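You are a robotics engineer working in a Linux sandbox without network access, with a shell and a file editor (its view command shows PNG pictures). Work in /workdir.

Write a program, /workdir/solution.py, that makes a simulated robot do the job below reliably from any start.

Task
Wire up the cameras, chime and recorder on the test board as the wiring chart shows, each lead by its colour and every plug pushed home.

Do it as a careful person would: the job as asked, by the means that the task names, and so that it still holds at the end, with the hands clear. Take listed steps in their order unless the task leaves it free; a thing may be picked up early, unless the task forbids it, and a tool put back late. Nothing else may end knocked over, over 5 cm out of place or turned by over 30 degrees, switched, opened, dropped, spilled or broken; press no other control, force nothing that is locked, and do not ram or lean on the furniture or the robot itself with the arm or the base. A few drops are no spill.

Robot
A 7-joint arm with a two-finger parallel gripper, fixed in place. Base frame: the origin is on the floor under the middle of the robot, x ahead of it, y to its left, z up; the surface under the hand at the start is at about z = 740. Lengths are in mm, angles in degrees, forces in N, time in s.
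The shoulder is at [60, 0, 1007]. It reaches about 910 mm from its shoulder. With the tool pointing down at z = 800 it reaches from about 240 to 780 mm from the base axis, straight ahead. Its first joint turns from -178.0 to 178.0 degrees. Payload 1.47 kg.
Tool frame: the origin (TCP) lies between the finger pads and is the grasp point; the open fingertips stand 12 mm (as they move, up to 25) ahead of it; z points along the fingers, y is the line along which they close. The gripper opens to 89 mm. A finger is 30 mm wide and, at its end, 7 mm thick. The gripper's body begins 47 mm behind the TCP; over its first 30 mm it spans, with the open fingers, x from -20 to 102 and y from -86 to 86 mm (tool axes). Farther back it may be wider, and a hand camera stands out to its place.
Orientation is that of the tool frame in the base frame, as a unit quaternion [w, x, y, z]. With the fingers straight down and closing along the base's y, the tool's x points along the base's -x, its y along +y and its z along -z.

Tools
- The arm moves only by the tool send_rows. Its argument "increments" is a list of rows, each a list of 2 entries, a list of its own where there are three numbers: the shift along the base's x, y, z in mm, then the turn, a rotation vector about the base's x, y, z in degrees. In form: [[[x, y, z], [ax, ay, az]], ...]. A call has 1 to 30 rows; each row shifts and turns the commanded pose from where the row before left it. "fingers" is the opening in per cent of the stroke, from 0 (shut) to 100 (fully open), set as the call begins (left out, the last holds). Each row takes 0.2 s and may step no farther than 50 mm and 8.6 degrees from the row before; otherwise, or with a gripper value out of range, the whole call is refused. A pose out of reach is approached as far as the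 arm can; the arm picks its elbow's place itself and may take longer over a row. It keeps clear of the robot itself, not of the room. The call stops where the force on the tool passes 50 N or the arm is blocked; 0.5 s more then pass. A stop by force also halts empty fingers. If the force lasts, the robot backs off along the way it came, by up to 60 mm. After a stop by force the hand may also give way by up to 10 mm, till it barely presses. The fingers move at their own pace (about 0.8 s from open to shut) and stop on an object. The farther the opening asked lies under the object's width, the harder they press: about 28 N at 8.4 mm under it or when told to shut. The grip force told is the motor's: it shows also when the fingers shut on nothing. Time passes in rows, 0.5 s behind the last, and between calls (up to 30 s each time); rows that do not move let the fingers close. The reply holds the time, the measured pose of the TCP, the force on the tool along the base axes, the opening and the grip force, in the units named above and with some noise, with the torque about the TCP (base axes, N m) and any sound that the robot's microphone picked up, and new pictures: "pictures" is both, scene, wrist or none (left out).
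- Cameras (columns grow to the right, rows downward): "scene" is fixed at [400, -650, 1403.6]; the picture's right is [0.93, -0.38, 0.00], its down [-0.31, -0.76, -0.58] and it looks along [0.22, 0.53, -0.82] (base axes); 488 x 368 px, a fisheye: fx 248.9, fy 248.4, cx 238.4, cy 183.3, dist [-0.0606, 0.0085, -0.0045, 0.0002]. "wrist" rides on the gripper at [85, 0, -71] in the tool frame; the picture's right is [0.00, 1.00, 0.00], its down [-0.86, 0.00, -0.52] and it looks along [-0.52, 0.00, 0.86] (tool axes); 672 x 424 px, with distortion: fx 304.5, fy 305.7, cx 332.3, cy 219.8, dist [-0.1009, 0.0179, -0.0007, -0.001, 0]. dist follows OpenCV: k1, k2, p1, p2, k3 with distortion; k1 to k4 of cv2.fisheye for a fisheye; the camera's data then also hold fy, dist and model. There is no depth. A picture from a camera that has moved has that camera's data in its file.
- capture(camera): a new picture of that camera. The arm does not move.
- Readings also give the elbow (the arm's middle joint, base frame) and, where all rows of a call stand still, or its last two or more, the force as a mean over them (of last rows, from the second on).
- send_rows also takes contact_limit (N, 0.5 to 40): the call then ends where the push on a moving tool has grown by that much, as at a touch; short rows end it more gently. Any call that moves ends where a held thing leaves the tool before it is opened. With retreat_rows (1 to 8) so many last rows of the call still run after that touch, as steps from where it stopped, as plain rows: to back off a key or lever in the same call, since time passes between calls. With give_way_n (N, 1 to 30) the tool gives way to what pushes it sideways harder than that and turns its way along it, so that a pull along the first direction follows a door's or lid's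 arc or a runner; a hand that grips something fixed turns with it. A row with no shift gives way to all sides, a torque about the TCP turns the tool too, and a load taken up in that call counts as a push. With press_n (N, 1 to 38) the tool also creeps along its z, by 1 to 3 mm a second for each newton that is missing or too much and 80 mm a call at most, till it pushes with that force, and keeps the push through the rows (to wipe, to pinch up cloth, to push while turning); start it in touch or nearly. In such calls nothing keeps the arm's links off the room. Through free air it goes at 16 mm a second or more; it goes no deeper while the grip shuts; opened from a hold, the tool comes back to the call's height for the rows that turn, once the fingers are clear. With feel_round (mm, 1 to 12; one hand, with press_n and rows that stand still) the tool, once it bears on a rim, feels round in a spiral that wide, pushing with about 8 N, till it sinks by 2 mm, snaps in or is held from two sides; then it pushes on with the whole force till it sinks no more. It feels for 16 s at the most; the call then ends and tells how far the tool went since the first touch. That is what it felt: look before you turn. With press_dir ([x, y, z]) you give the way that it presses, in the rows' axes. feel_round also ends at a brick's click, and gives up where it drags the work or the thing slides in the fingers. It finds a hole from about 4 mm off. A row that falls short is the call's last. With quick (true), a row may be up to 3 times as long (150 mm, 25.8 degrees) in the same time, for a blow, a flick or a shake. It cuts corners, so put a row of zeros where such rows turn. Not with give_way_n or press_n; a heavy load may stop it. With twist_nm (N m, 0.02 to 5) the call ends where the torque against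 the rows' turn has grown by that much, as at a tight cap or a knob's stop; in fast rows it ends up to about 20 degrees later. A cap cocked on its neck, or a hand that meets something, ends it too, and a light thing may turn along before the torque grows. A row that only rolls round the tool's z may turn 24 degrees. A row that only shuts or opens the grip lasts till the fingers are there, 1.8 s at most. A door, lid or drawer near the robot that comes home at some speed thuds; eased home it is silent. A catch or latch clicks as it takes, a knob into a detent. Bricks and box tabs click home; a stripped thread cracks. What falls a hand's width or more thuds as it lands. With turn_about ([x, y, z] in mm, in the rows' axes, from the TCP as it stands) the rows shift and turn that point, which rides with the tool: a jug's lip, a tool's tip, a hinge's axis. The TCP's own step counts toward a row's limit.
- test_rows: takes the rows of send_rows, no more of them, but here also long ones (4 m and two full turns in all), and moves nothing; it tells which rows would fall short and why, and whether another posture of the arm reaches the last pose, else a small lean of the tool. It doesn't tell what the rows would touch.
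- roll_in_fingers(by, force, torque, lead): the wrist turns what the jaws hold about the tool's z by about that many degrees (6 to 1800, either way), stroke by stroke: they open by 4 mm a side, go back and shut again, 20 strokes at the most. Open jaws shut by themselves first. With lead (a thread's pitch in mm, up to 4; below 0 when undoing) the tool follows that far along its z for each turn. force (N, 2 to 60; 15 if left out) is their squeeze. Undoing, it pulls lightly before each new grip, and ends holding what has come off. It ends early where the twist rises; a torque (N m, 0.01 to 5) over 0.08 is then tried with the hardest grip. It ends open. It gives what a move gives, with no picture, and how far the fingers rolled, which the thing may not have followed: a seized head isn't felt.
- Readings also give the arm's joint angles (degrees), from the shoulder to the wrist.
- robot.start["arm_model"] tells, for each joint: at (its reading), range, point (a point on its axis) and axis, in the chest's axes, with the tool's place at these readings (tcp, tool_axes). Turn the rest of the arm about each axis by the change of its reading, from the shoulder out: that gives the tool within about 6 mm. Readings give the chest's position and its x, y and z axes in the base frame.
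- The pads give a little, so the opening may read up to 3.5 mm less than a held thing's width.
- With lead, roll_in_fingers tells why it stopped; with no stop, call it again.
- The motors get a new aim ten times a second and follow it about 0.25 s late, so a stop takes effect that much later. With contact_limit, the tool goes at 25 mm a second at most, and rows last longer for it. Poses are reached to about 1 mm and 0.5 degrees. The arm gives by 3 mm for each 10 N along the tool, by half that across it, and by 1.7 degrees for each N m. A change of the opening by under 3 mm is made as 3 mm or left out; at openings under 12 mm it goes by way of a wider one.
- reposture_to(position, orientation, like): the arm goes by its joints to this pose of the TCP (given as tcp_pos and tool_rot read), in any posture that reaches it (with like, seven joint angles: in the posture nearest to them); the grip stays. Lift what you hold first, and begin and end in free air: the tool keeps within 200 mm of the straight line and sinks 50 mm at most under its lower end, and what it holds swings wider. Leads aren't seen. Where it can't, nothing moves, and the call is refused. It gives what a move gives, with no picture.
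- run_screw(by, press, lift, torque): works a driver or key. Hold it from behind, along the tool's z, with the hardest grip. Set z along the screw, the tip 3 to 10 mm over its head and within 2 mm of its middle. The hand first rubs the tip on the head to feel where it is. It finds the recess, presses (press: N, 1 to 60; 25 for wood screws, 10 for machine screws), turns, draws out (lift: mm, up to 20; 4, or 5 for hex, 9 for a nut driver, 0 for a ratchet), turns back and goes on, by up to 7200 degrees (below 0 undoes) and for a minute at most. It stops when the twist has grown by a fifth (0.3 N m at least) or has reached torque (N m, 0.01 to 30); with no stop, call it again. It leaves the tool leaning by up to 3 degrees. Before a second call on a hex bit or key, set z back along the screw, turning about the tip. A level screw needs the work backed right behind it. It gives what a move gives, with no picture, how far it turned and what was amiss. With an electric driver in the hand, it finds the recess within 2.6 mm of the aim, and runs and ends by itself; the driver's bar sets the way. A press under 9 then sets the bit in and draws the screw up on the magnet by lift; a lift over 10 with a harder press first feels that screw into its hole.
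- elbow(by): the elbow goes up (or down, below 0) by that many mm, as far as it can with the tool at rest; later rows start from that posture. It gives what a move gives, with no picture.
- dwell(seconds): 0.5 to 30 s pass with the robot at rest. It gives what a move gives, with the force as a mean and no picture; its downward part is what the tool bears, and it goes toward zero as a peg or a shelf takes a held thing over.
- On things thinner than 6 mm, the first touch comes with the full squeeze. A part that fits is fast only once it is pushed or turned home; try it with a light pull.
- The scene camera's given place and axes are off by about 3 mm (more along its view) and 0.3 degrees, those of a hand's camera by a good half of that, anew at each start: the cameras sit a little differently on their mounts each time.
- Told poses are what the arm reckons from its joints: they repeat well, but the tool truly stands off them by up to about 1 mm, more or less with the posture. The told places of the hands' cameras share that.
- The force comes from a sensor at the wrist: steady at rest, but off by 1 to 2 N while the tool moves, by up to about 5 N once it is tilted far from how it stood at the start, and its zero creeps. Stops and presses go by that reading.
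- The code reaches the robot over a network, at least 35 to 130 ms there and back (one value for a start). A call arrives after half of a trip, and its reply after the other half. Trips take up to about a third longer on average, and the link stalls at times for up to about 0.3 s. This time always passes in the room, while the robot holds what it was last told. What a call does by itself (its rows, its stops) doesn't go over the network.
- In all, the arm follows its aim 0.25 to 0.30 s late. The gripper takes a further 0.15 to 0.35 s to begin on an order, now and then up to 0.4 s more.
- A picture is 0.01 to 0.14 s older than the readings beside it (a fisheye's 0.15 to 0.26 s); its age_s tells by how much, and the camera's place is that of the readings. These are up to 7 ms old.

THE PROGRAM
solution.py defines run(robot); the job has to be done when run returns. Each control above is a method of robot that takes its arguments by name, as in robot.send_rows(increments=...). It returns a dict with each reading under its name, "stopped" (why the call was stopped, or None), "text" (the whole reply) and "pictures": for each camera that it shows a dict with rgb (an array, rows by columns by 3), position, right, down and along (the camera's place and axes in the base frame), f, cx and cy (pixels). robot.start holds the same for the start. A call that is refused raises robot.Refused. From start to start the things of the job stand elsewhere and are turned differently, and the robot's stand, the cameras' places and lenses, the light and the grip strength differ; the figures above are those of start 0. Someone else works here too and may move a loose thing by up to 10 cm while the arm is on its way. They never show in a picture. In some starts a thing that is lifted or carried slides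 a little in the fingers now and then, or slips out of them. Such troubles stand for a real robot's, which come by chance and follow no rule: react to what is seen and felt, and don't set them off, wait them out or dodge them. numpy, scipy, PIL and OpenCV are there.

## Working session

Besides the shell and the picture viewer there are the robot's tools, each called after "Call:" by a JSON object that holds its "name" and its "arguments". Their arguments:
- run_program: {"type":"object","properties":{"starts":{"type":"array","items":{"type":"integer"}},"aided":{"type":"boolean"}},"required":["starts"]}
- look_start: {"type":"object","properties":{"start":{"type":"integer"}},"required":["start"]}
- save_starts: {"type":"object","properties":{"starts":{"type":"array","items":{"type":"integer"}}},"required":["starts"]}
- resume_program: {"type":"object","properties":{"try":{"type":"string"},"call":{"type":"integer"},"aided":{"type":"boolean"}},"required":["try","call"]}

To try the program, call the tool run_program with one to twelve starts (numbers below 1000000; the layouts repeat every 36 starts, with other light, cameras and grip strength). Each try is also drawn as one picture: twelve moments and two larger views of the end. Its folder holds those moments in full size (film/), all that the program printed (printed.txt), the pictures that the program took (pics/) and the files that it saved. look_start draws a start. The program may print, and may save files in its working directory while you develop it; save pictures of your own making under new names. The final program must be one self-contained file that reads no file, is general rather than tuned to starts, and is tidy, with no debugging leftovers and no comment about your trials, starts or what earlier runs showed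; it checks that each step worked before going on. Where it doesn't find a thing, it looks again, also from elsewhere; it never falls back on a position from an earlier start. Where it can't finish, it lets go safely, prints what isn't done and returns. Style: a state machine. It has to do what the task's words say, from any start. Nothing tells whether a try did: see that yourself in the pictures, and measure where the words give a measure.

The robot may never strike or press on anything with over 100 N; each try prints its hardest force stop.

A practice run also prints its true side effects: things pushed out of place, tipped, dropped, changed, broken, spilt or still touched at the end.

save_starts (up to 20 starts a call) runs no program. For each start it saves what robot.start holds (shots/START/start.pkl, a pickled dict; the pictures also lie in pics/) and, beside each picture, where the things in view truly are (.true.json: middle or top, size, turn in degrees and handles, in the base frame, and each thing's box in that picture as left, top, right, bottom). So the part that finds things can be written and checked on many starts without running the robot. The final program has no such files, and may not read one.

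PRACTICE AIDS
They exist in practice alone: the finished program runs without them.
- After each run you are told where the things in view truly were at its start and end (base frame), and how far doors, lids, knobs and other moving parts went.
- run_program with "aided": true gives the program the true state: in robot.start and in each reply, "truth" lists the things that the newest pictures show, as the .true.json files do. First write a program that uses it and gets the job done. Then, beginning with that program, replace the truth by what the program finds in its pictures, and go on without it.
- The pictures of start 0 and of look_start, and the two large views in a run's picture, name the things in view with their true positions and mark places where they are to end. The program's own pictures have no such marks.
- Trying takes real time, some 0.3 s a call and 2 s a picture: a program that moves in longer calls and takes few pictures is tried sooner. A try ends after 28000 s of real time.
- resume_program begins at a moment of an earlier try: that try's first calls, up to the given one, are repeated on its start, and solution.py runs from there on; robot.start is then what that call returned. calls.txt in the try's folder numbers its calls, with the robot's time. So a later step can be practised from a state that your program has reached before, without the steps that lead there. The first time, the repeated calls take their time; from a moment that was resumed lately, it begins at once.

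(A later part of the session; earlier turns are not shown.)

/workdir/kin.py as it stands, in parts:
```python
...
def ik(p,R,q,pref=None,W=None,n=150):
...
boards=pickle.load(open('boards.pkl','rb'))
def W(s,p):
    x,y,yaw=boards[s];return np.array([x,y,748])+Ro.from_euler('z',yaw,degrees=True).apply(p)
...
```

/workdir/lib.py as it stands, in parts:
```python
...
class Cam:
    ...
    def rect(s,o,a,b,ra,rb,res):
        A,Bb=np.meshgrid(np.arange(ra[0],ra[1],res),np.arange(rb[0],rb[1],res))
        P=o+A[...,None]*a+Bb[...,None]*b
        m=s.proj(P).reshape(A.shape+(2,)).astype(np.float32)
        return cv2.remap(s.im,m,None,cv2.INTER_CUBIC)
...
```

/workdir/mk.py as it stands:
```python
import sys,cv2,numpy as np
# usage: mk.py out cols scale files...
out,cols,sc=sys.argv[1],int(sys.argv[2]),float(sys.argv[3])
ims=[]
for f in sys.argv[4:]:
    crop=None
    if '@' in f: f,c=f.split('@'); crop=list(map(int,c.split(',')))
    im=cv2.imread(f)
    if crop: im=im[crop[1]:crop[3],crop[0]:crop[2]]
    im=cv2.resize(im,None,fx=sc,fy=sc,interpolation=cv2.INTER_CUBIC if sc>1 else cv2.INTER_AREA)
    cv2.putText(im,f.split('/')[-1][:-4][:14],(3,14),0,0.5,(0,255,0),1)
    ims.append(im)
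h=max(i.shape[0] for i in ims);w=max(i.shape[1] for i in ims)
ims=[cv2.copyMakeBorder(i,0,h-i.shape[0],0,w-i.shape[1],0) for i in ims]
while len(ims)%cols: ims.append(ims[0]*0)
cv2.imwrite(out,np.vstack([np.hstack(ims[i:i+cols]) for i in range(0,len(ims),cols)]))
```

View /workdir/tmp/a.png

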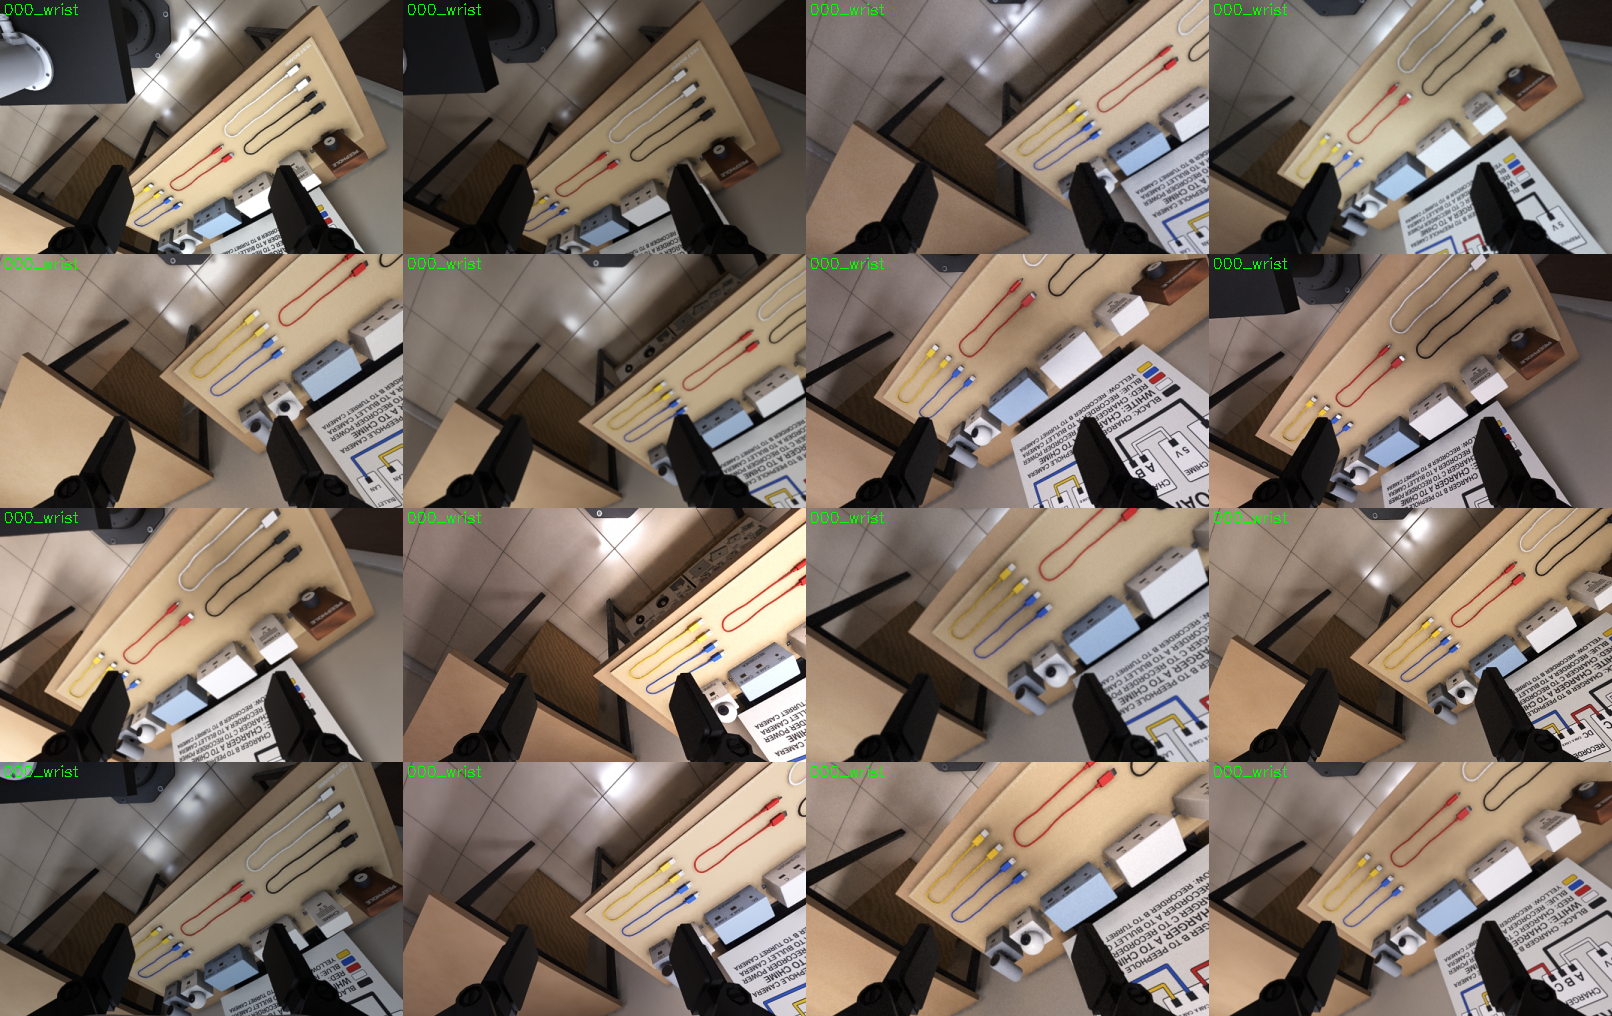

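```bash
cd /workdir; cat > t8.py <<'E'
from kin import *
import json,glob
def ori2(yaw,head,tilt,roll=0):
    h,t=np.radians([head+yaw,tilt]);d=np.array([np.cos(h),np.sin(h),0]);up=np.array([0,0,1.])
    z=np.sin(t)*d-np.cos(t)*up;x=np.cos(t)*d+np.sin(t)*up
    return Ro.from_rotvec(d*np.radians(roll)).as_matrix()@np.c_[x,np.cross(z,x),z]
def sol(s,F,head,tilt,roll=0):
    R=ori2(boards[s][2],head,tilt,roll);p=W(s,F)-25*R[:,2]
    az=np.degrees(np.arctan2(p[1],p[0]-60))
    q,e=ik(p,R,[az,30,0,100,0,40,az+45-head],pref=np.array([az,0,0,0,0,0,0]),W=np.array([0,0,1,0,0,0,0.]),n=40)
    return q,e
if __name__=='__main__':
  for s in range(36):
    st=pickle.load(open(f'shots/{s}/start.pkl','rb'))
    out=[]
    for F,h,t,r in (([-309,5,60],90,35,0),([-60,5,60],90,35,0),([140,5,60],90,35,0),([323,5,60],90,35,0),([-60,-120,3],180,12,0),([0,-150,280],180,25,-35),([0,-80,300],90,30,0)):
        q,e=sol(s,F,h,t,r);out.append(f'{q[3]:4.0f}{q[4]:4.0f}{q[5]:4.0f}'+('!' if e>1 else ' '))
    print(s,np.round(boards[s]),st['chest position'][2],'|'.join(out))
E
python t8.py; grep -h -A6 '"test board"' shots/*/pics/000_wrist.true.json | head -5; python - <<'E'
import json,glob
zs=[]
for f in glob.glob('/workdir/shots/*/pics/000_wrist.true.json'):
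    d=json.load(open(f))
    d=d if isinstance(d,list) else d['things']
    zs+= [t['centre'][2] for t in d if t['name']=='test board']
print(set(zs),len(zs)); print(d)
E
```

```text
0 [387. 406. -45.] 1007.0  111 -60  23 | 143  21 -11 | 144 -27 -13 | 123  71  15 | 142  26  28 | 156  39  47 | 140  -7  42 
1 [409. 441. -45.] 1007.1  102 -54  24 | 135  -5  -8 | 137 -10 -10 | 117  66  14 | 133  24  30 | 151  42  41 | 134  -7  39 
2 [452. 477. -47.] 1007.0   89 -45  26 | 121 -31  -2 | 126   7  -6 | 109  54  12 | 121  21  34 | 142  44  36 | 124  -8  38 
3 [493. 377. -45.] 1007.0  114 -62  14 | 136   3 -10 | 123  58   2 | 102  53  23 | 131  22  34 | 142  46  55 | 132   4  39 
4 [543. 361. -45.] 1007.0  114 -58   9 | 131   0  -8 | 114  58  10 |  88  46  28 | 125  20  38 | 134  47  58 | 126   9  39 
5 [358. 410. -46.] 1007.0  109 -58  26 | 146  -2 -11 | 149 -25 -16 | 129  78  12 | 145  27  26 | 160  34  44 | 142 -11  44 
6 [518. 338. -45.] 1007.0  119 -68  10 | 138  -5 -11 | 119  68  10 |  96  51  27 | 132  21  35 | 139  47  60 | 132   9  40 
7 [400. 297. -45.] 1006.9  132 -77  18 | 160  16 -19 | 140  96   8 | 123  67  24 | 156  27  27 | 157  40  71 | 150   4  48 
8 [371. 433. -47.] 1006.9  102 -54  27 | 139 -25  -8 | 146 -16 -14 | 126  76  10 | 139  26  27 | 157  35  38 | 138 -12  42 
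9 [444. 354. -47.] 1007.2  118 -66  18 | 145  24 -14 | 142   3 -10 | 116  64  20 | 142  25  30 | 152  43  55 | 141   0  41 
10 [465. 379. -46.] 1006.9  113 -62  17 | 139  11 -11 | 134  23  -7 | 109  59  20 | 136  23  32 | 147  45  53 | 136   1  39 
11 [405. 396. -45.] 1007.1  113 -62  21 | 143  25 -12 | 143 -23 -12 | 120  68  17 | 141  25  28 | 154  41  49 | 140  -4  41 
12 [487. 382. -43.] 1007.0  115 -64  13 | 137   1 -11 | 122  63   4 | 100  53  24 | 132  21  34 | 141  47  56 | 132   6  39 
13 [479. 448. -47.] 1007.1   95 -48  22 | 125 -15  -5 | 125  17  -5 | 105  53  16 | 122  21  35 | 141  46  41 | 125  -4  38 
14 [508. 341. -47.] 1007.0  117 -66  13 | 139   1 -11 | 122  69   6 | 101  54  24 | 134  22  34 | 142  46  58 | 134   6  39 
15 [381. 407. -46.] 1007.0  109 -59  24 | 144  16 -11 | 146 -27 -14 | 125  74  14 | 143  26  27 | 158  37  45 | 141  -9  42 
16 [436. 484. -47.] 1007.2   87 -45  28 | 121 -38  -1 | 129   4  -7 | 112  56  10 | 122  21  33 | 144  42  34 | 124 -10  39 
17 [500. 405. -45.] 1007.1  107 -56  16 | 130  -1  -8 | 121  45   0 |  99  51  22 | 126  21  35 | 139  47  51 | 128   3  38 
18 [403. 468. -45.] 1007.1   96 -50  26 | 129 -28  -5 | 135  -4 -10 | 117  65  11 | 129  23  31 | 149  41  37 | 130 -10  39 
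19 [400. 441. -45.] 1007.0  102 -54  25 | 136  -8  -8 | 139 -13 -11 | 119  68  13 | 134  24  29 | 152  40  40 | 134  -9  40 
20 [442. 275. -46.] 1006.9  134 -81  14 | 158  -4 -19 | 136  87  11 | 115  62  27 | 153  25  30 | 151  42  72 | 147   9  46 
21 [476. 384. -44.] 1007.0  114 -63  15 | 137   4 -11 | 126  52  -1 | 104  55  22 | 133  22  33 | 143  46  54 | 134   4  39 
22 [477. 456. -46.] 1007.0   95 -48  22 | 124 -15  -4 | 123  18  -4 | 104  52  16 | 121  21  35 | 140  46  42 | 124  -4  38 
23 [367. 404. -44.] 1007.0  112 -61  24 | 146  16 -12 | 147 -27 -15 | 125  74  15 | 145  27  27 | 158  38  48 | 142  -8  43 
24 [423. 305. -46.] 1007.0  129 -76  17 | 156  15 -18 | 137  91   4 | 119  65  24 | 152  26  28 | 154  42  67 | 147   4  45 
25 [402. 397. -44.] 1007.0  114 -62  21 | 143  25 -13 | 142 -21 -11 | 119  68  17 | 142  25  29 | 154  42  50 | 140  -4  41 
26 [506. 416. -44.] 1007.1  106 -54  15 | 128  -2  -7 | 118  45   2 |  95  48  23 | 123  20  37 | 137  47  51 | 126   3  38 
27 [402. 362. -46.] 1006.8  119 -66  21 | 149  25 -15 | 148 -13 -13 | 123  70  18 | 147  27  27 | 157  40  55 | 144  -3  43 
28 [411. 447. -44.] 1007.1  102 -54  23 | 134  -6  -8 | 136  -6  -9 | 115  64  14 | 132  23  31 | 149  43  42 | 133  -7  39 
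29 [447. 348. -44.] 1006.8  122 -71  15 | 147  11 -15 | 132  66  -3 | 111  60  23 | 143  24  31 | 149  44  60 | 141   5  41 
30 [483. 312. -48.] 1007.1  123 -72  14 | 146   4 -14 | 128  78   5 | 108  59  24 | 141  23  31 | 147  45  61 | 140   6  41 
31 [440. 474. -45.] 1006.8   93 -48  25 | 124 -24  -4 | 128   7  -6 | 109  56  13 | 124  21  34 | 143  44  39 | 126  -7  38 
32 [371. 493. -46.] 1007.0   87 -47  31 | 121 -66   6 | 138   0 -11 | 123  64   3 | 128  23  30 | 151  35  30 | 129 -15  41 
33 [396. 452. -43.] 1007.2  103 -54  24 | 135  -6  -8 | 137 -10 -10 | 117  65  14 | 133  24  30 | 150  42  42 | 134  -7  39 
34 [519. 413. -47.] 1007.0  102 -51  17 | 126  -5  -6 | 118  38   0 |  97  49  21 | 122  20  37 | 137  47  48 | 125   1  38 
35 [326. 379. -44.] 1007.0  118 -63  26 | 152 -39 -15 | 158 -15 -18 | 134  80  15 | 153  29  24 | 164  32  53 | 148 -10  47 
{"time_s": 0.0, "things": [{"name": "black lead", "centre": [208.0, 534.0, 750.0], "corners": [[126.0, 588.0, 752.0], [258.0, 468.0, 750.0], [279.0, 487.0, 750.0], [155.0, 615.0, 752.0]], "top_z": 753.0, "box": [385, -20, 482, 56]}, {"name": "white lead", "centre": [152.0, 478.0, 750.0], "corners": [[69.0, 531.0, 752.0], [202.0, 411.0, 750.0], [222.0, 430.0, 750.0], [99.0, 558.0, 752.0]], "top_z": 753.0, "box": [340, -21, 383, 2]}, {"name": "red lead", "centre": [357.0, 330.0, 750.0], "corners": [[277.0, 382.0, 753.0], [397.0, 263.0, 750.0], [424.0, 286.0, 750.0], [305.0, 410.0, 752.0]], "top_z": 754.0, "box": [237, 49, 341, 161]}, {"name": "red usb plug", "centre": [290.0, 425.0, 752.0], "size": [16.0, 9.0, 43.0], "yaw": 45.0, "tilt": 90, "foot_top_z": [748.0, 757.0], "box": [339, 44, 367, 75]}, {"name": "red round plug", "centre": [262.0, 396.0, 753.0], "size": [11.0, 11.0, 44.0], "yaw": 45.0, "tilt": 90, "foot_top_z":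 [748.0, 759.0], "box": [316, 21, 343, 51]}, {"name": "blue lead", "centre": [563.0, 183.0, 751.0], "corners": [[481.0, 236.0, 754.0], [610.0, 113.0, 750.0], [630.0, 132.0, 750.0], [509.0, 264.0, 754.0]], "top_z": 754.0, "box": [175, 196, 249, 268]}, {"name": "blue network plug", "centre": [494.0, 279.0, 754.0], "size": [14.0, 12.0, 45.0], "yaw": 45.0, "tilt": 90, "foot_top_z": [748.0, 760.0], "box": [247, 191, 269, 213]}, {"name": "blue network plug", "centre": [466.0, 251.0, 754.0], "size": [14.0, 12.0, 45.0], "yaw": 45.0, "tilt": 90, "foot_top_z": [748.0, 760.0], "box": [227, 174, 249, 198]}, {"name": "yellow lead", "centre": [506.0, 126.0, 751.0], "corners": [[425.0, 179.0, 754.0], [554.0, 59.0, 750.0], [573.0, 79.0, 750.0], [453.0, 207.0, 754.0]], "top_z": 754.0, "box": [138, 162, 208, 243]}, {"name": "yellow network plug", "centre": [437.0, 222.0, 754.0], "size": [14.0, 12.0, 45.0], "yaw": 45.0, "tilt": 90, "foot_top_z": [748.0, 760.0], "box": [206, 157, 227, 181]}, {"name": "yellow network plug", "centre": [409.0, 194.0, 754.0], "size": [14.0, 12.0, 45.0], "yaw": 45.0, "tilt": 90, "foot_top_z": [748.0, 760.0], "box": [183, 138, 206, 164]}, {"name": "test board", "centre": [387.0, 406.0, 799.0], "size": [800.0, 330.0, 119.0], "yaw": -45.0, "tilt": 0, "foot_top_z": [740.0, 859.0], "box": [118, -12, 673, 345]}, {"name": "light switch rocker", "centre": [378.0, 802.0, 1193.0], "handles": [[379.0, 803.0, 1173.0]], "moves": "turns", "axis": [0.71, -0.71, 0.0], "pivot": [379.0, 803.0, 1193.0], "now": 7.0, "shut_open": [-7.0, 7.0]}]}
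--
{"time_s": 0.0, "things": [{"name": "black lead", "centre": [230.0, 527.0, 750.0], "corners": [[148.0, 581.0, 752.0], [279.0, 460.0, 750.0], [300.0, 478.0, 750.0], [178.0, 608.0, 752.0]], "top_z": 753.0, "box": [579, -8, 609, 5]}, {"name": "black usb plug", "centre": [164.0, 623.0, 752.0], "size": [16.0, 9.0, 43.0], "yaw": 45.0, "tilt": 90, "foot_top_z": [748.0, 757.0]}, {"name": "black small usb plug", "centre": [135.0, 594.0, 752.0], "size": [13.0, 8.0, 38.0], "yaw": 45.0, "tilt": 90, "foot_top_z": [748.0, 756.0]}, {"name": "white lead", "centre": [173.0, 471.0, 750.0], "corners": [[91.0, 525.0, 752.0], [222.0, 404.0, 750.0], [243.0, 422.0, 750.0], [121.0, 552.0, 752.0]], "top_z": 753.0}, {"name": "white usb plug", "centre": [107.0, 566.0, 752.0], "size": [16.0, 9.0, 43.0], "yaw": 45.0, "tilt": 90, "foot_top_z": [748.0, 757.0]}, {"name": "red lead", "centre": [377.0, 321.0, 750.0], "corners": [[297.0, 374.0, 753.0], [416.0, 254.0, 750.0], [443.0, 276.0, 750.0], [325.0, 402.0, 752.0]], "top_z": 754.0, "box": [386, -16, 530, 126]}, {"name": "red usb plug", "centre": [311.0, 416.0, 752.0], "size": [16.0, 9.0, 43.0], "yaw": 45.0, "tilt": 90, "foot_top_z": [748.0, 757.0], "box": [519, -13, 560, 27]}, {"name": "red round plug", "centre": [282.0, 388.0, 753.0], "size": [11.0, 11.0, 44.0], "yaw": 45.0, "tilt": 90, "foot_top_z": [748.0, 759.0], "box": [504, -14, 518, -6]}, {"name": "blue lead", "centre": [580.0, 171.0, 751.0], "corners": [[499.0, 225.0, 754.0], [627.0, 100.0, 750.0], [647.0, 124.0, 750.0], [528.0, 253.0, 754.0]], "top_z": 754.0, "box": [279, 163, 382, 251]}, {"name": "blue network plug", "centre": [512.0, 268.0, 754.0], "size": [14.0, 12.0, 45.0], "yaw": 45.0, "tilt": 90, "foot_top_z": [748.0, 760.0], "box": [381, 158, 411, 184]}, {"name": "blue network plug",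 "centre": [484.0, 240.0, 754.0], "size": [14.0, 12.0, 45.0], "yaw": 45.0, "tilt": 90, "foot_top_z": [748.0, 760.0], "box": [362, 137, 392, 165]}, {"name": "yellow lead", "centre": [523.0, 115.0, 751.0], "corners": [[442.0, 169.0, 754.0], [570.0, 47.0, 750.0], [589.0, 72.0, 750.0], [471.0, 197.0, 754.0]], "top_z": 754.0, "box": [240, 120, 344, 221]}, {"name": "yellow network plug", "centre": [455.0, 212.0, 754.0], "size": [14.0, 12.0, 45.0], "yaw": 45.0, "tilt": 90, "foot_top_z": [748.0, 760.0], "box": [342, 115, 372, 145]}, {"name": "yellow network plug", "centre": [427.0, 184.0, 754.0], "size": [14.0, 12.0, 45.0], "yaw": 45.0, "tilt": 90, "foot_top_z": [748.0, 760.0], "box": [320, 91, 350, 123]}, {"name": "test board", "centre": [408.0, 396.0, 799.0], "size": [800.0, 330.0, 119.0], "yaw": -45.0, "tilt": 0, "foot_top_z": [740.0, 859.0], "box": [211, -18, 684, 344]}]}
--
{"time_s": 0.0, "things": [{"name": "black lead", "centre": [305.0, 582.0, 750.0], "corners": [[353.0, 514.0, 750.0], [374.0, 532.0, 750.0], [255.0, 664.0, 752.0], [224.0, 638.0, 752.0]], "top_z": 753.0, "box": [442, 112, 568, 220]}, {"name": "black usb plug", "centre": [241.0, 679.0, 752.0], "size": [16.0, 9.0, 43.0], "yaw": 43.0, "tilt": 90, "foot_top_z": [748.0, 757.0], "box": [564, 116, 598, 145]}, {"name": "black small usb plug", "centre": [212.0, 651.0, 752.0], "size": [13.0, 8.0, 38.0], "yaw": 43.0, "tilt": 90, "foot_top_z": [748.0, 756.0], "box": [553, 93, 585, 120]}, {"name": "white lead", "centre": [247.0, 527.0, 750.0], "corners": [[294.0, 459.0, 750.0], [315.0, 477.0, 750.0], [197.0, 609.0, 752.0], [166.0, 583.0, 752.0]], "top_z": 753.0, "box": [408, 58, 546, 184]}, {"name": "white usb plug", "centre": [182.0, 624.0, 752.0], "size": [16.0, 9.0, 43.0], "yaw": 43.0, "tilt": 90, "foot_top_z": [748.0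, 757.0], "box": [538, 64, 577, 97]}, {"name": "white small usb plug", "centre": [154.0, 596.0, 752.0], "size": [13.0, 8.0, 38.0], "yaw": 43.0, "tilt": 90, "foot_top_z": [748.0, 756.0], "box": [525, 37, 561, 70]}, {"name": "red lead", "centre": [447.0, 373.0, 750.0], "corners": [[485.0, 305.0, 750.0], [512.0, 326.0, 750.0], [397.0, 455.0, 752.0], [368.0, 427.0, 753.0]], "top_z": 754.0, "box": [300, 216, 400, 290]}, {"name": "red usb plug", "centre": [383.0, 470.0, 752.0], "size": [16.0, 9.0, 43.0], "yaw": 43.0, "tilt": 90, "foot_top_z": [748.0, 757.0], "box": [399, 213, 425, 234]}, {"name": "red round plug", "centre": [354.0, 442.0, 753.0], "size": [11.0, 11.0, 44.0], "yaw": 43.0, "tilt": 90, "foot_top_z": [748.0, 759.0], "box": [381, 197, 408, 218]}, {"name": "blue lead", "centre": [647.0, 219.0, 751.0], "corners": [[692.0, 147.0, 750.0], [713.0, 166.0, 750.0], [596.0, 302.0, 754.0], [567.0, 274.0, 754.0]], "top_z": 754.0, "box": [228, 313, 303, 361]}, {"name": "blue network plug", "centre": [582.0, 317.0, 754.0], "size": [14.0, 12.0, 45.0], "yaw": 43.0, "tilt": 90, "foot_top_z": [748.0, 760.0], "box": [302, 310, 323, 326]}, {"name": "blue network plug", "centre": [553.0, 290.0, 754.0], "size": [14.0, 12.0, 45.0], "yaw": 43.0, "tilt": 90, "foot_top_z": [748.0, 760.0], "box": [285, 298, 306, 315]}, {"name": "yellow lead", "centre": [589.0, 164.0, 751.0], "corners": [[634.0, 95.0, 750.0], [654.0, 115.0, 750.0], [538.0, 247.0, 754.0], [509.0, 219.0, 754.0]], "top_z": 754.0, "box": [220, 288, 270, 340]}, {"name": "yellow network plug", "centre": [523.0, 263.0, 754.0], "size": [14.0, 12.0, 45.0], "yaw": 43.0, "tilt": 90, "foot_top_z": [748.0, 760.0], "box": [268, 285, 289, 303]}, {"name": "yellow network plug", "centre": [494.0, 235.0, 754.0], "size": [14.0, 12.0, 45.0], "yaw":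 43.0, "tilt": 90, "foot_top_z": [748.0, 760.0], "box": [250, 272, 272, 291]}, {"name": "test board", "centre": [480.0, 447.0, 799.0], "size": [800.0, 330.0, 119.0], "yaw": -47.0, "tilt": 0, "foot_top_z": [740.0, 859.0], "box": [218, -19, 671, 421]}]}
{799.0} 22
[{'name': 'black lead', 'centre': [344.0, 548.0, 750.0], 'corners': [[392.0, 480.0, 750.0], [413.0, 497.0, 750.0], [294.0, 630.0, 752.0], [264.0, 604.0, 752.0]], 'top_z': 753.0, 'box': [672, 87, 685, 113]}, {'name': 'white lead', 'centre': [286.0, 493.0, 750.0], 'corners': [[334.0, 425.0, 750.0], [355.0, 443.0, 750.0], [236.0, 575.0, 752.0], [206.0, 549.0, 752.0]], 'top_z': 753.0, 'box': [660, 33, 683, 72]}, {'name': 'red lead', 'centre': [486.0, 338.0, 750.0], 'corners': [[524.0, 270.0, 750.0], [551.0, 292.0, 750.0], [437.0, 420.0, 752.0], [407.0, 393.0, 753.0]], 'top_z': 754.0, 'box': [525, 99, 635, 191]}, {'name': 'red usb plug', 'centre': [422.0, 435.0, 752.0], 'size': [16.0, 9.0, 43.0], 'yaw': 43.0, 'tilt': 90, 'foot_top_z': [748.0, 757.0], 'box': [629, 102, 660, 128]}, {'name': 'red round plug', 'centre': [393.0, 408.0, 753.0], 'size': [11.0, 11.0, 44.0], 'yaw': 43.0, 'tilt': 90, 'foot_top_z': [748.0, 759.0], 'box': [623, 83, 654, 108]}, {'name': 'blue lead', 'centre': [686.0, 184.0, 751.0], 'corners': [[731.0, 112.0, 750.0], [752.0, 131.0, 750.0], [636.0, 267.0, 754.0], [606.0, 239.0, 754.0]], 'top_z': 754.0, 'box': [417, 218, 510, 281]}, {'name': 'blue network plug', 'centre': [621.0, 283.0, 754.0], 'size': [14.0, 12.0, 45.0], 'yaw': 43.0, 'tilt': 90, 'foot_top_z': [748.0, 760.0], 'box': [509, 214, 534, 233]}, {'name': 'blue network plug', 'centre': [592.0, 255.0, 754.0], 'size': [14.0, 12.0, 45.0], 'yaw': 43.0, 'tilt': 90, 'foot_top_z': [748.0, 760.0], 'box': [499, 200, 524, 219]}, {'name': 'yellow lead',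 'centre': [628.0, 129.0, 751.0], 'corners': [[673.0, 60.0, 750.0], [693.0, 80.0, 750.0], [577.0, 212.0, 754.0], [548.0, 185.0, 754.0]], 'top_z': 754.0, 'box': [394, 186, 490, 257]}, {'name': 'yellow network plug', 'centre': [563.0, 228.0, 754.0], 'size': [14.0, 12.0, 45.0], 'yaw': 43.0, 'tilt': 90, 'foot_top_z': [748.0, 760.0], 'box': [488, 184, 515, 205]}, {'name': 'yellow network plug', 'centre': [533.0, 200.0, 754.0], 'size': [14.0, 12.0, 45.0], 'yaw': 43.0, 'tilt': 90, 'foot_top_z': [748.0, 760.0], 'box': [476, 167, 504, 189]}]
```

```bash
cd /workdir; ls runs/004_start0/pics/*wrist.png | wc -l; python mk.py tmp/a.png 3 0.8 $(ls runs/004_start0/pics/*wrist.png | head -9)
```

```text
11
```

View /workdir/tmp/a.png

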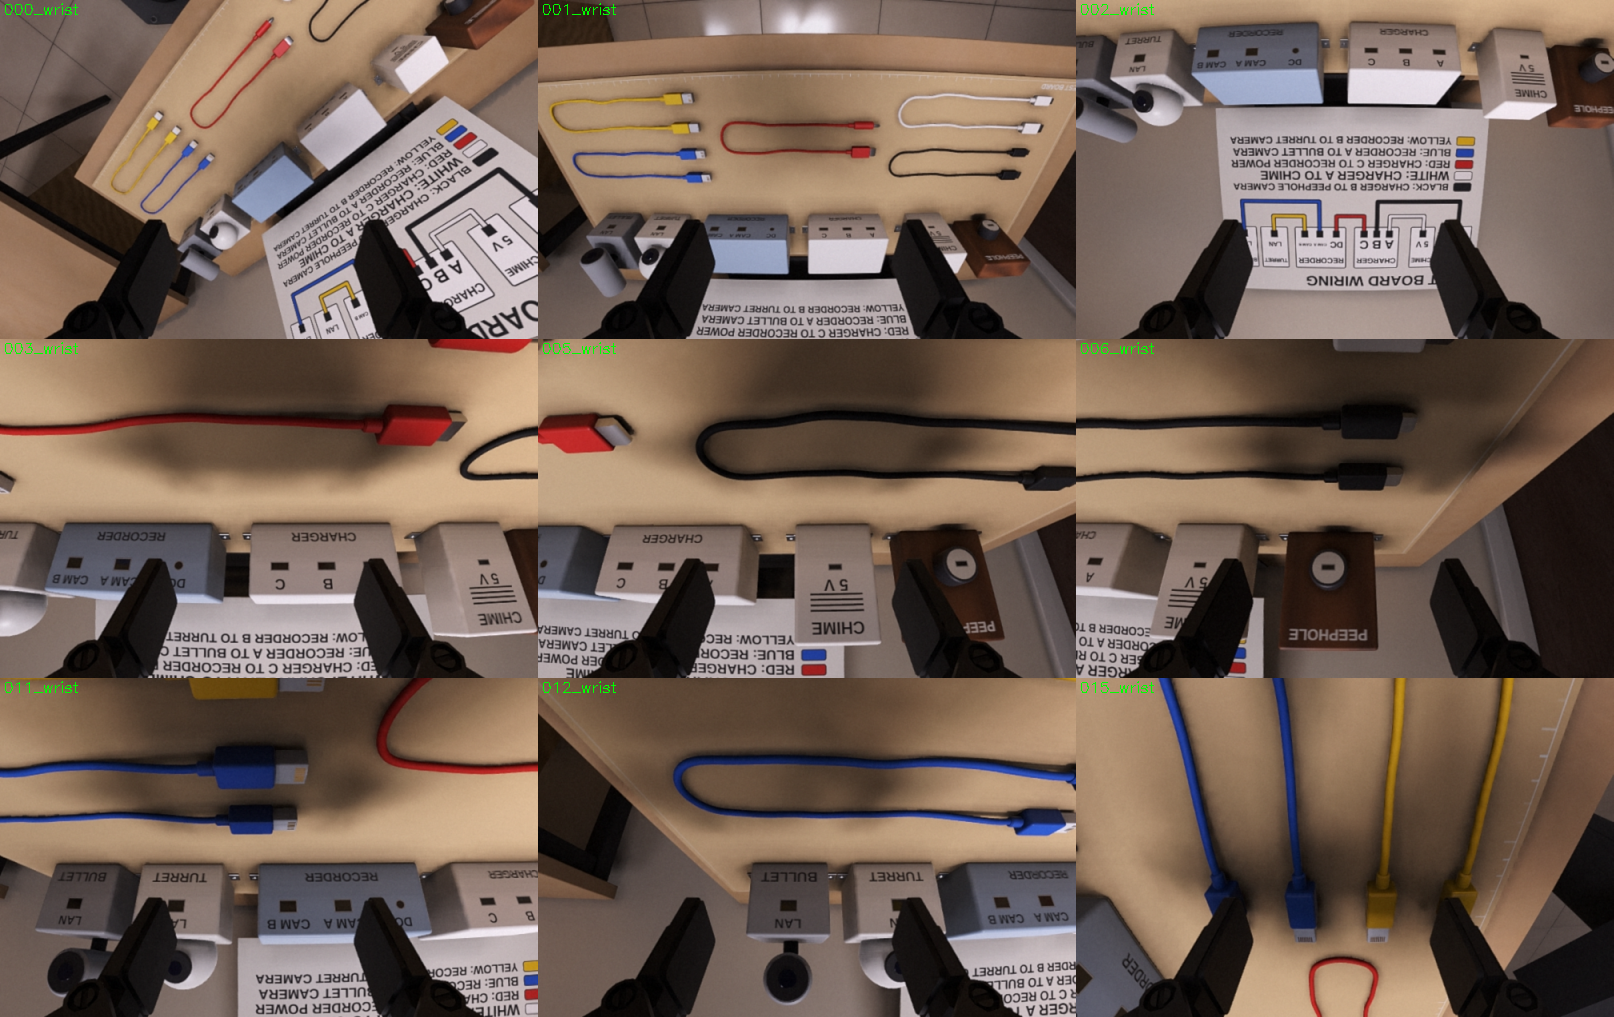

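```bash
cd /workdir
cat > t9.py <<'E'
from lib import *
B=Ro.from_euler('z',-44.72,degrees=True).as_matrix();c=np.array([387,406,748.])+B@[0,61.1,0]
out=[]
for f,z in (('runs/004_start0/pics/001_wrist',62),('runs/004_start0/pics/000_wrist',62),('runs/004_start0/pics/001_wrist',98),('runs/004_start0/pics/000_wrist',98)):
    cam=Cam(f);im=cam.rect(c+[0,0,z],B[:,0],-B[:,1],(-400,400),(-120,40),.5)
    for u in range(-400,400,50): cv2.line(im,((u+400)*2,0),((u+400)*2,320),(0,255,0),1);cv2.putText(im,str(u),((u+400)*2+2,12),0,.4,(0,255,0))
    for v in (0,50,100): cv2.line(im,(0,(120-v)*2),(1600,(120-v)*2),(0,255,0),1)
    out.append(im)
cv2.imwrite('tmp/a.png',np.vstack(out))
E
python t9.py
```

```text
(no output)
```

View /workdir/tmp/a.png

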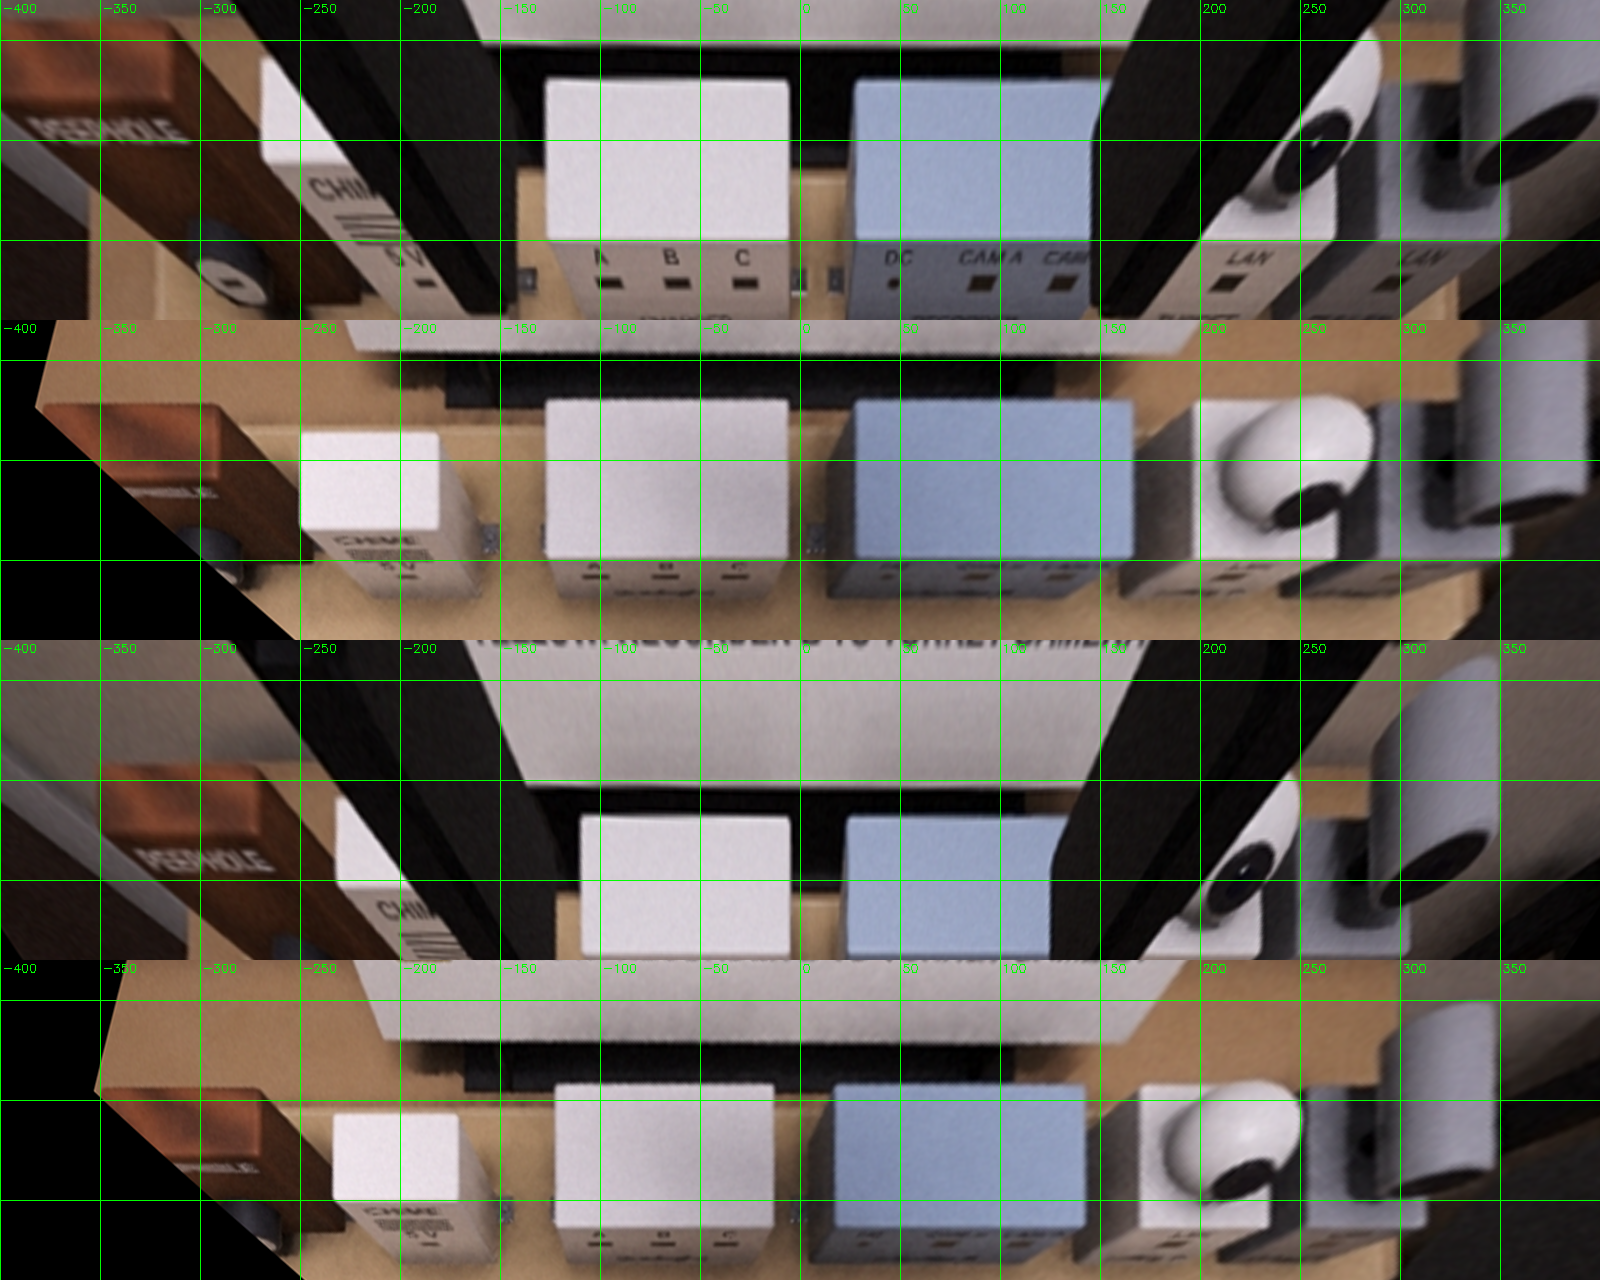

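```bash
cd /workdir; cat > t10.py <<'E'
import numpy as np,cv2,pickle,glob,time
from scipy.spatial.transform import Rotation
TABLE_Z=740
def turn(deg): return Rotation.from_euler('z',deg,degrees=True).as_matrix()
class View:
    def __init__(self,pic):
        self.rgb=np.asarray(pic['rgb'])[...,:3].astype(np.float32)
        self.place=np.array(pic['position'],float)
        self.axes=np.array([pic['right'],pic['down'],pic['along']],float).T
        self.lens=(pic['f'],pic['fy'],pic['cx'],pic['cy'],*pic['dist'][:4])
    def project(self,P):
        q=(P-self.place)@self.axes
        fx,fy,cx,cy,k1,k2,p1,p2=self.lens
        depth=np.maximum(q[...,2],1)
        x,y=q[...,0]/depth,q[...,1]/depth
        r2=np.minimum(x*x+y*y,4)
        g=1+k1*r2+k2*r2*r2
        return np.stack([fx*(x*g+2*p1*x*y+p2*(r2+2*x*x))+cx,fy*(y*g+p1*(r2+2*y*y)+2*p2*x*y)+cy],-1)
    def sample(self,P,blur=0):
        px=self.project(P).astype(np.float32)
        h,w=self.rgb.shape[:2]
        seen=(px[...,0]>=0)&(px[...,0]<=w-1)&(px[...,1]>=0)&(px[...,1]<=h-1)
        src=cv2.GaussianBlur(self.rgb,(0,0),blur) if blur else self.rgb
        return cv2.remap(src,px,None,cv2.INTER_LINEAR,borderMode=cv2.BORDER_REPLICATE),seen
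PATCHES=[((28,167,0,80),0.35),((-128,-6,0,80),-0.05),((-3,25,5,60),-0.4),((-165,-133,0,60),-0.4),((-330,330,-190,-60),-0.55)]
def locate(view,res=5):
    n=130
    c=view.place+view.axes[:,2]*(810-view.place[2])/view.axes[2,2]
    a=np.arange(-n,n+1)*res
    X,Y=np.meshgrid(c[0]+a,c[1]+a)
    im,seen=view.sample(np.dstack([X,Y,np.full_like(X,TABLE_Z+70)]),1.5)
    blue=np.clip(np.log((im[...,2]+5)/(im[...,0]+5)),-.7,.4)
    w=(seen&(im.max(2)>35)).astype(np.float32)
    k=76;a=np.arange(-k,k+1)*res
    best=(-1,)
    for yaw in range(-180,180,3):
        U,V=np.einsum('ij,ikl->jkl',turn(yaw)[:2,:2],np.meshgrid(a,a))
        T=np.zeros(U.shape,np.float32);M=T.copy()
        for (u0,u1,v0,v1),val in PATCHES:
            m=(U>u0)&(U<u1)&(V>v0)&(V<v1);T[m]=val;M[m]=np.sqrt(1/m.sum())
        M/=M.sum()
        cor=lambda i,t:cv2.filter2D(i,-1,t,borderType=cv2.BORDER_CONSTANT)
        s=np.maximum(cor(w,M),1e-3);mx=cor(w*blue,M)/s;mt=cor(w,M*T)/s
        vx=cor(w*blue**2,M)/s-mx**2;vt=cor(w,M*T*T)/s-mt**2;cov=cor(w*blue,M*T)/s-mx*mt
        score=cov/np.sqrt((np.abs(vx)+.005)*(np.abs(vt)+.005))*s**.3
        _,mxs,_,(i,j)=cv2.minMaxLoc(score)
        if mxs>best[0]: best=(mxs,X[j,i],Y[j,i],yaw)
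    return best
if __name__=='__main__':
  boards=pickle.load(open('boards.pkl','rb'))
  for s in list(range(38))+[72,73]:
    st=pickle.load(open(f'shots/{s}/start.pkl','rb'));t=time.time()
    sc,x,y,yaw=locate(View(st['pictures']['wrist']))
    bx,by,byaw=boards[s%36];e=turn(byaw).T@[x-bx,y-by,0]-[0,61.1,0]
    print(s,round(sc,2),e[:2].round(),round(yaw-byaw,1),round(time.time()-t,1),end=' | ' if s%3<2 else '\n')
E
python t10.py
```

```text
0 0.84 [-5. 10.] -3.0 4.4 | 1 0.81 [-15.   4.] -3.0 4.3 | 2 0.83 [-11.  -2.] -1.0 4.4
3 0.78 [  8. -21.] 6.0 4.4 | 4 0.81 [-8.  7.] -6.0 4.8 | 5 0.75 [ 6. -6.] 4.0 4.5
6 0.82 [  2. -15.] 3.0 4.5 | 7 0.83 [-4.  4.] -3.0 4.6 | 8 0.83 [-10.  -5.] -1.0 4.6
9 0.81 [-2. -1.] -1.0 4.5 | 10 0.7 [476. -74.] 58.0 4.1 | 11 0.8 [2. 2.] 3.0 4.8
12 0.83 [-4. -7.] -2.0 4.3 | 13 0.81 [ -8. -16.] 2.0 4.6 | 14 0.71 [ 11. -30.] 14.0 4.3
15 0.82 [ 2. -1.] 1.0 4.8 | 16 0.85 [-3. -6.] -1.0 5.3 | 17 0.72 [ 16. -40.] 15.0 5.4
18 0.82 [-0.  1.] 3.0 5.4 | 19 0.84 [-18.   4.] -2.6 5.5 | 20 0.73 [-31.  18.] -8.0 5.1
21 0.84 [ 1. -2.] 2.0 4.3 | 22 0.76 [ 19. -51.] 19.0 4.5 | 23 0.83 [-4. 11.] -4.0 5.2
24 0.66 [ 21. -36.] 16.0 5.4 | 25 0.83 [-1.  2.] -1.0 5.1 | 26 0.83 [-9. 10.] -1.0 5.1
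27 0.83 [-5.  6.] -5.0 5.8 | 28 0.8 [-11.  -7.] -1.0 5.6 | 29 0.82 [ -3. -11.] 2.0 6.0
30 0.86 [-3.  2.] 0.0 5.5 | 31 0.69 [476. -62.] 60.0 5.4 | 32 0.82 [1. 2.] 1.0 4.9
33 0.85 [-1.  5.] -2.0 5.3 | 34 0.74 [ 15. -44.] 17.0 5.8 | 35 0.79 [-10.   6.] -4.0 5.4
36 0.85 [-5. -8.] 0.0 6.0 | 37 0.86 [-5. -4.] 0.0 5.9 | 72 0.82 [-2.  3.] 0.0 6.1 | 73 0.84 [-2. -0.] -3.0 6.1 | 
```

```bash
cd /workdir; cat > t11.py <<'E'
from t10 import *
def blob(view,res=3):
    c=view.place+view.axes[:,2]*(810-view.place[2])/view.axes[2,2]
    a=np.arange(-200,201)*res
    X,Y=np.meshgrid(c[0]+a,c[1]+a)
    im,seen=view.sample(np.dstack([X,Y,np.full_like(X,810)]),1.0)
    blue=np.log((im[...,2]+10)/(im[...,0]+10))
    blue[~seen|(im.max(2)<50)]=-1
    core=cv2.erode(blue,cv2.getStructuringElement(2,(11,11)))
    core=cv2.blur(core,(3,3))
    _,m,_,(i,j)=cv2.minMaxLoc(core)
    c2=core.copy();cv2.circle(c2,(i,j),50,-1,-1)
    return m,c2.max(),X[j,i],Y[j,i]
boards=pickle.load(open('boards.pkl','rb'))
for s in list(range(38))+[72,73]:
    st=pickle.load(open(f'shots/{s}/start.pkl','rb'));t=time.time()
    sc,s2,x,y=blob(View(st['pictures']['wrist']))
    bx,by,byaw=boards[s%36];e=turn(byaw).T@[x-bx,y-by,0]-[97,101,0]
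    print(s,round(sc,2),round(s2,2),e[:2].round(),end=' | ' if s%4<3 else '\n')
E
python t11.py
```

```text
0 0.27 0.05 [-45. -11.] | 1 0.28 0.13 [28. 12.] | 2 0.29 0.03 [37.  2.] | 3 0.31 0.08 [42. 16.]
4 0.28 0.18 [42.  8.] | 5 0.19 0.07 [46. 20.] | 6 0.26 0.1 [44.  6.] | 7 0.27 0.1 [-48. -13.]
8 0.3 0.13 [34.  9.] | 9 0.22 0.08 [-34.  22.] | 10 0.06 -0.0 [52. 25.] | 11 0.3 0.15 [50. 26.]
12 0.25 0.04 [-17.   1.] | 13 0.34 0.34 [-283.  187.] | 14 0.2 0.03 [49. 11.] | 15 0.22 0.07 [46. 16.]
16 0.24 0.09 [28. 10.] | 17 0.22 0.02 [58.  9.] | 18 0.19 0.02 [35. 14.] | 19 0.4 0.24 [33. 10.]
20 0.27 0.03 [-48.  16.] | 21 0.21 0.1 [48. 28.] | 22 0.31 0.03 [47.  7.] | 23 0.24 0.12 [-46. -21.]
24 0.23 -0.03 [49. 15.] | 25 0.21 -0.01 [-16.  -7.] | 26 0.28 0.13 [37. 14.] | 27 0.26 0.09 [-1. 11.]
28 0.14 -0.02 [35.  4.] | 29 0.29 0.17 [38. 20.] | 30 0.19 0.01 [33. 15.] | 31 0.22 -0.03 [41.  3.]
32 0.24 0.08 [42. 13.] | 33 0.34 0.15 [43.  8.] | 34 0.28 0.04 [43.  8.] | 35 0.26 0.18 [10. 20.]
36 0.23 0.03 [-46.   8.] | 37 0.37 0.18 [-24.  11.] | 72 0.32 0.14 [ 29. -17.] | 73 0.32 0.14 [ 11. -18.] | 
```

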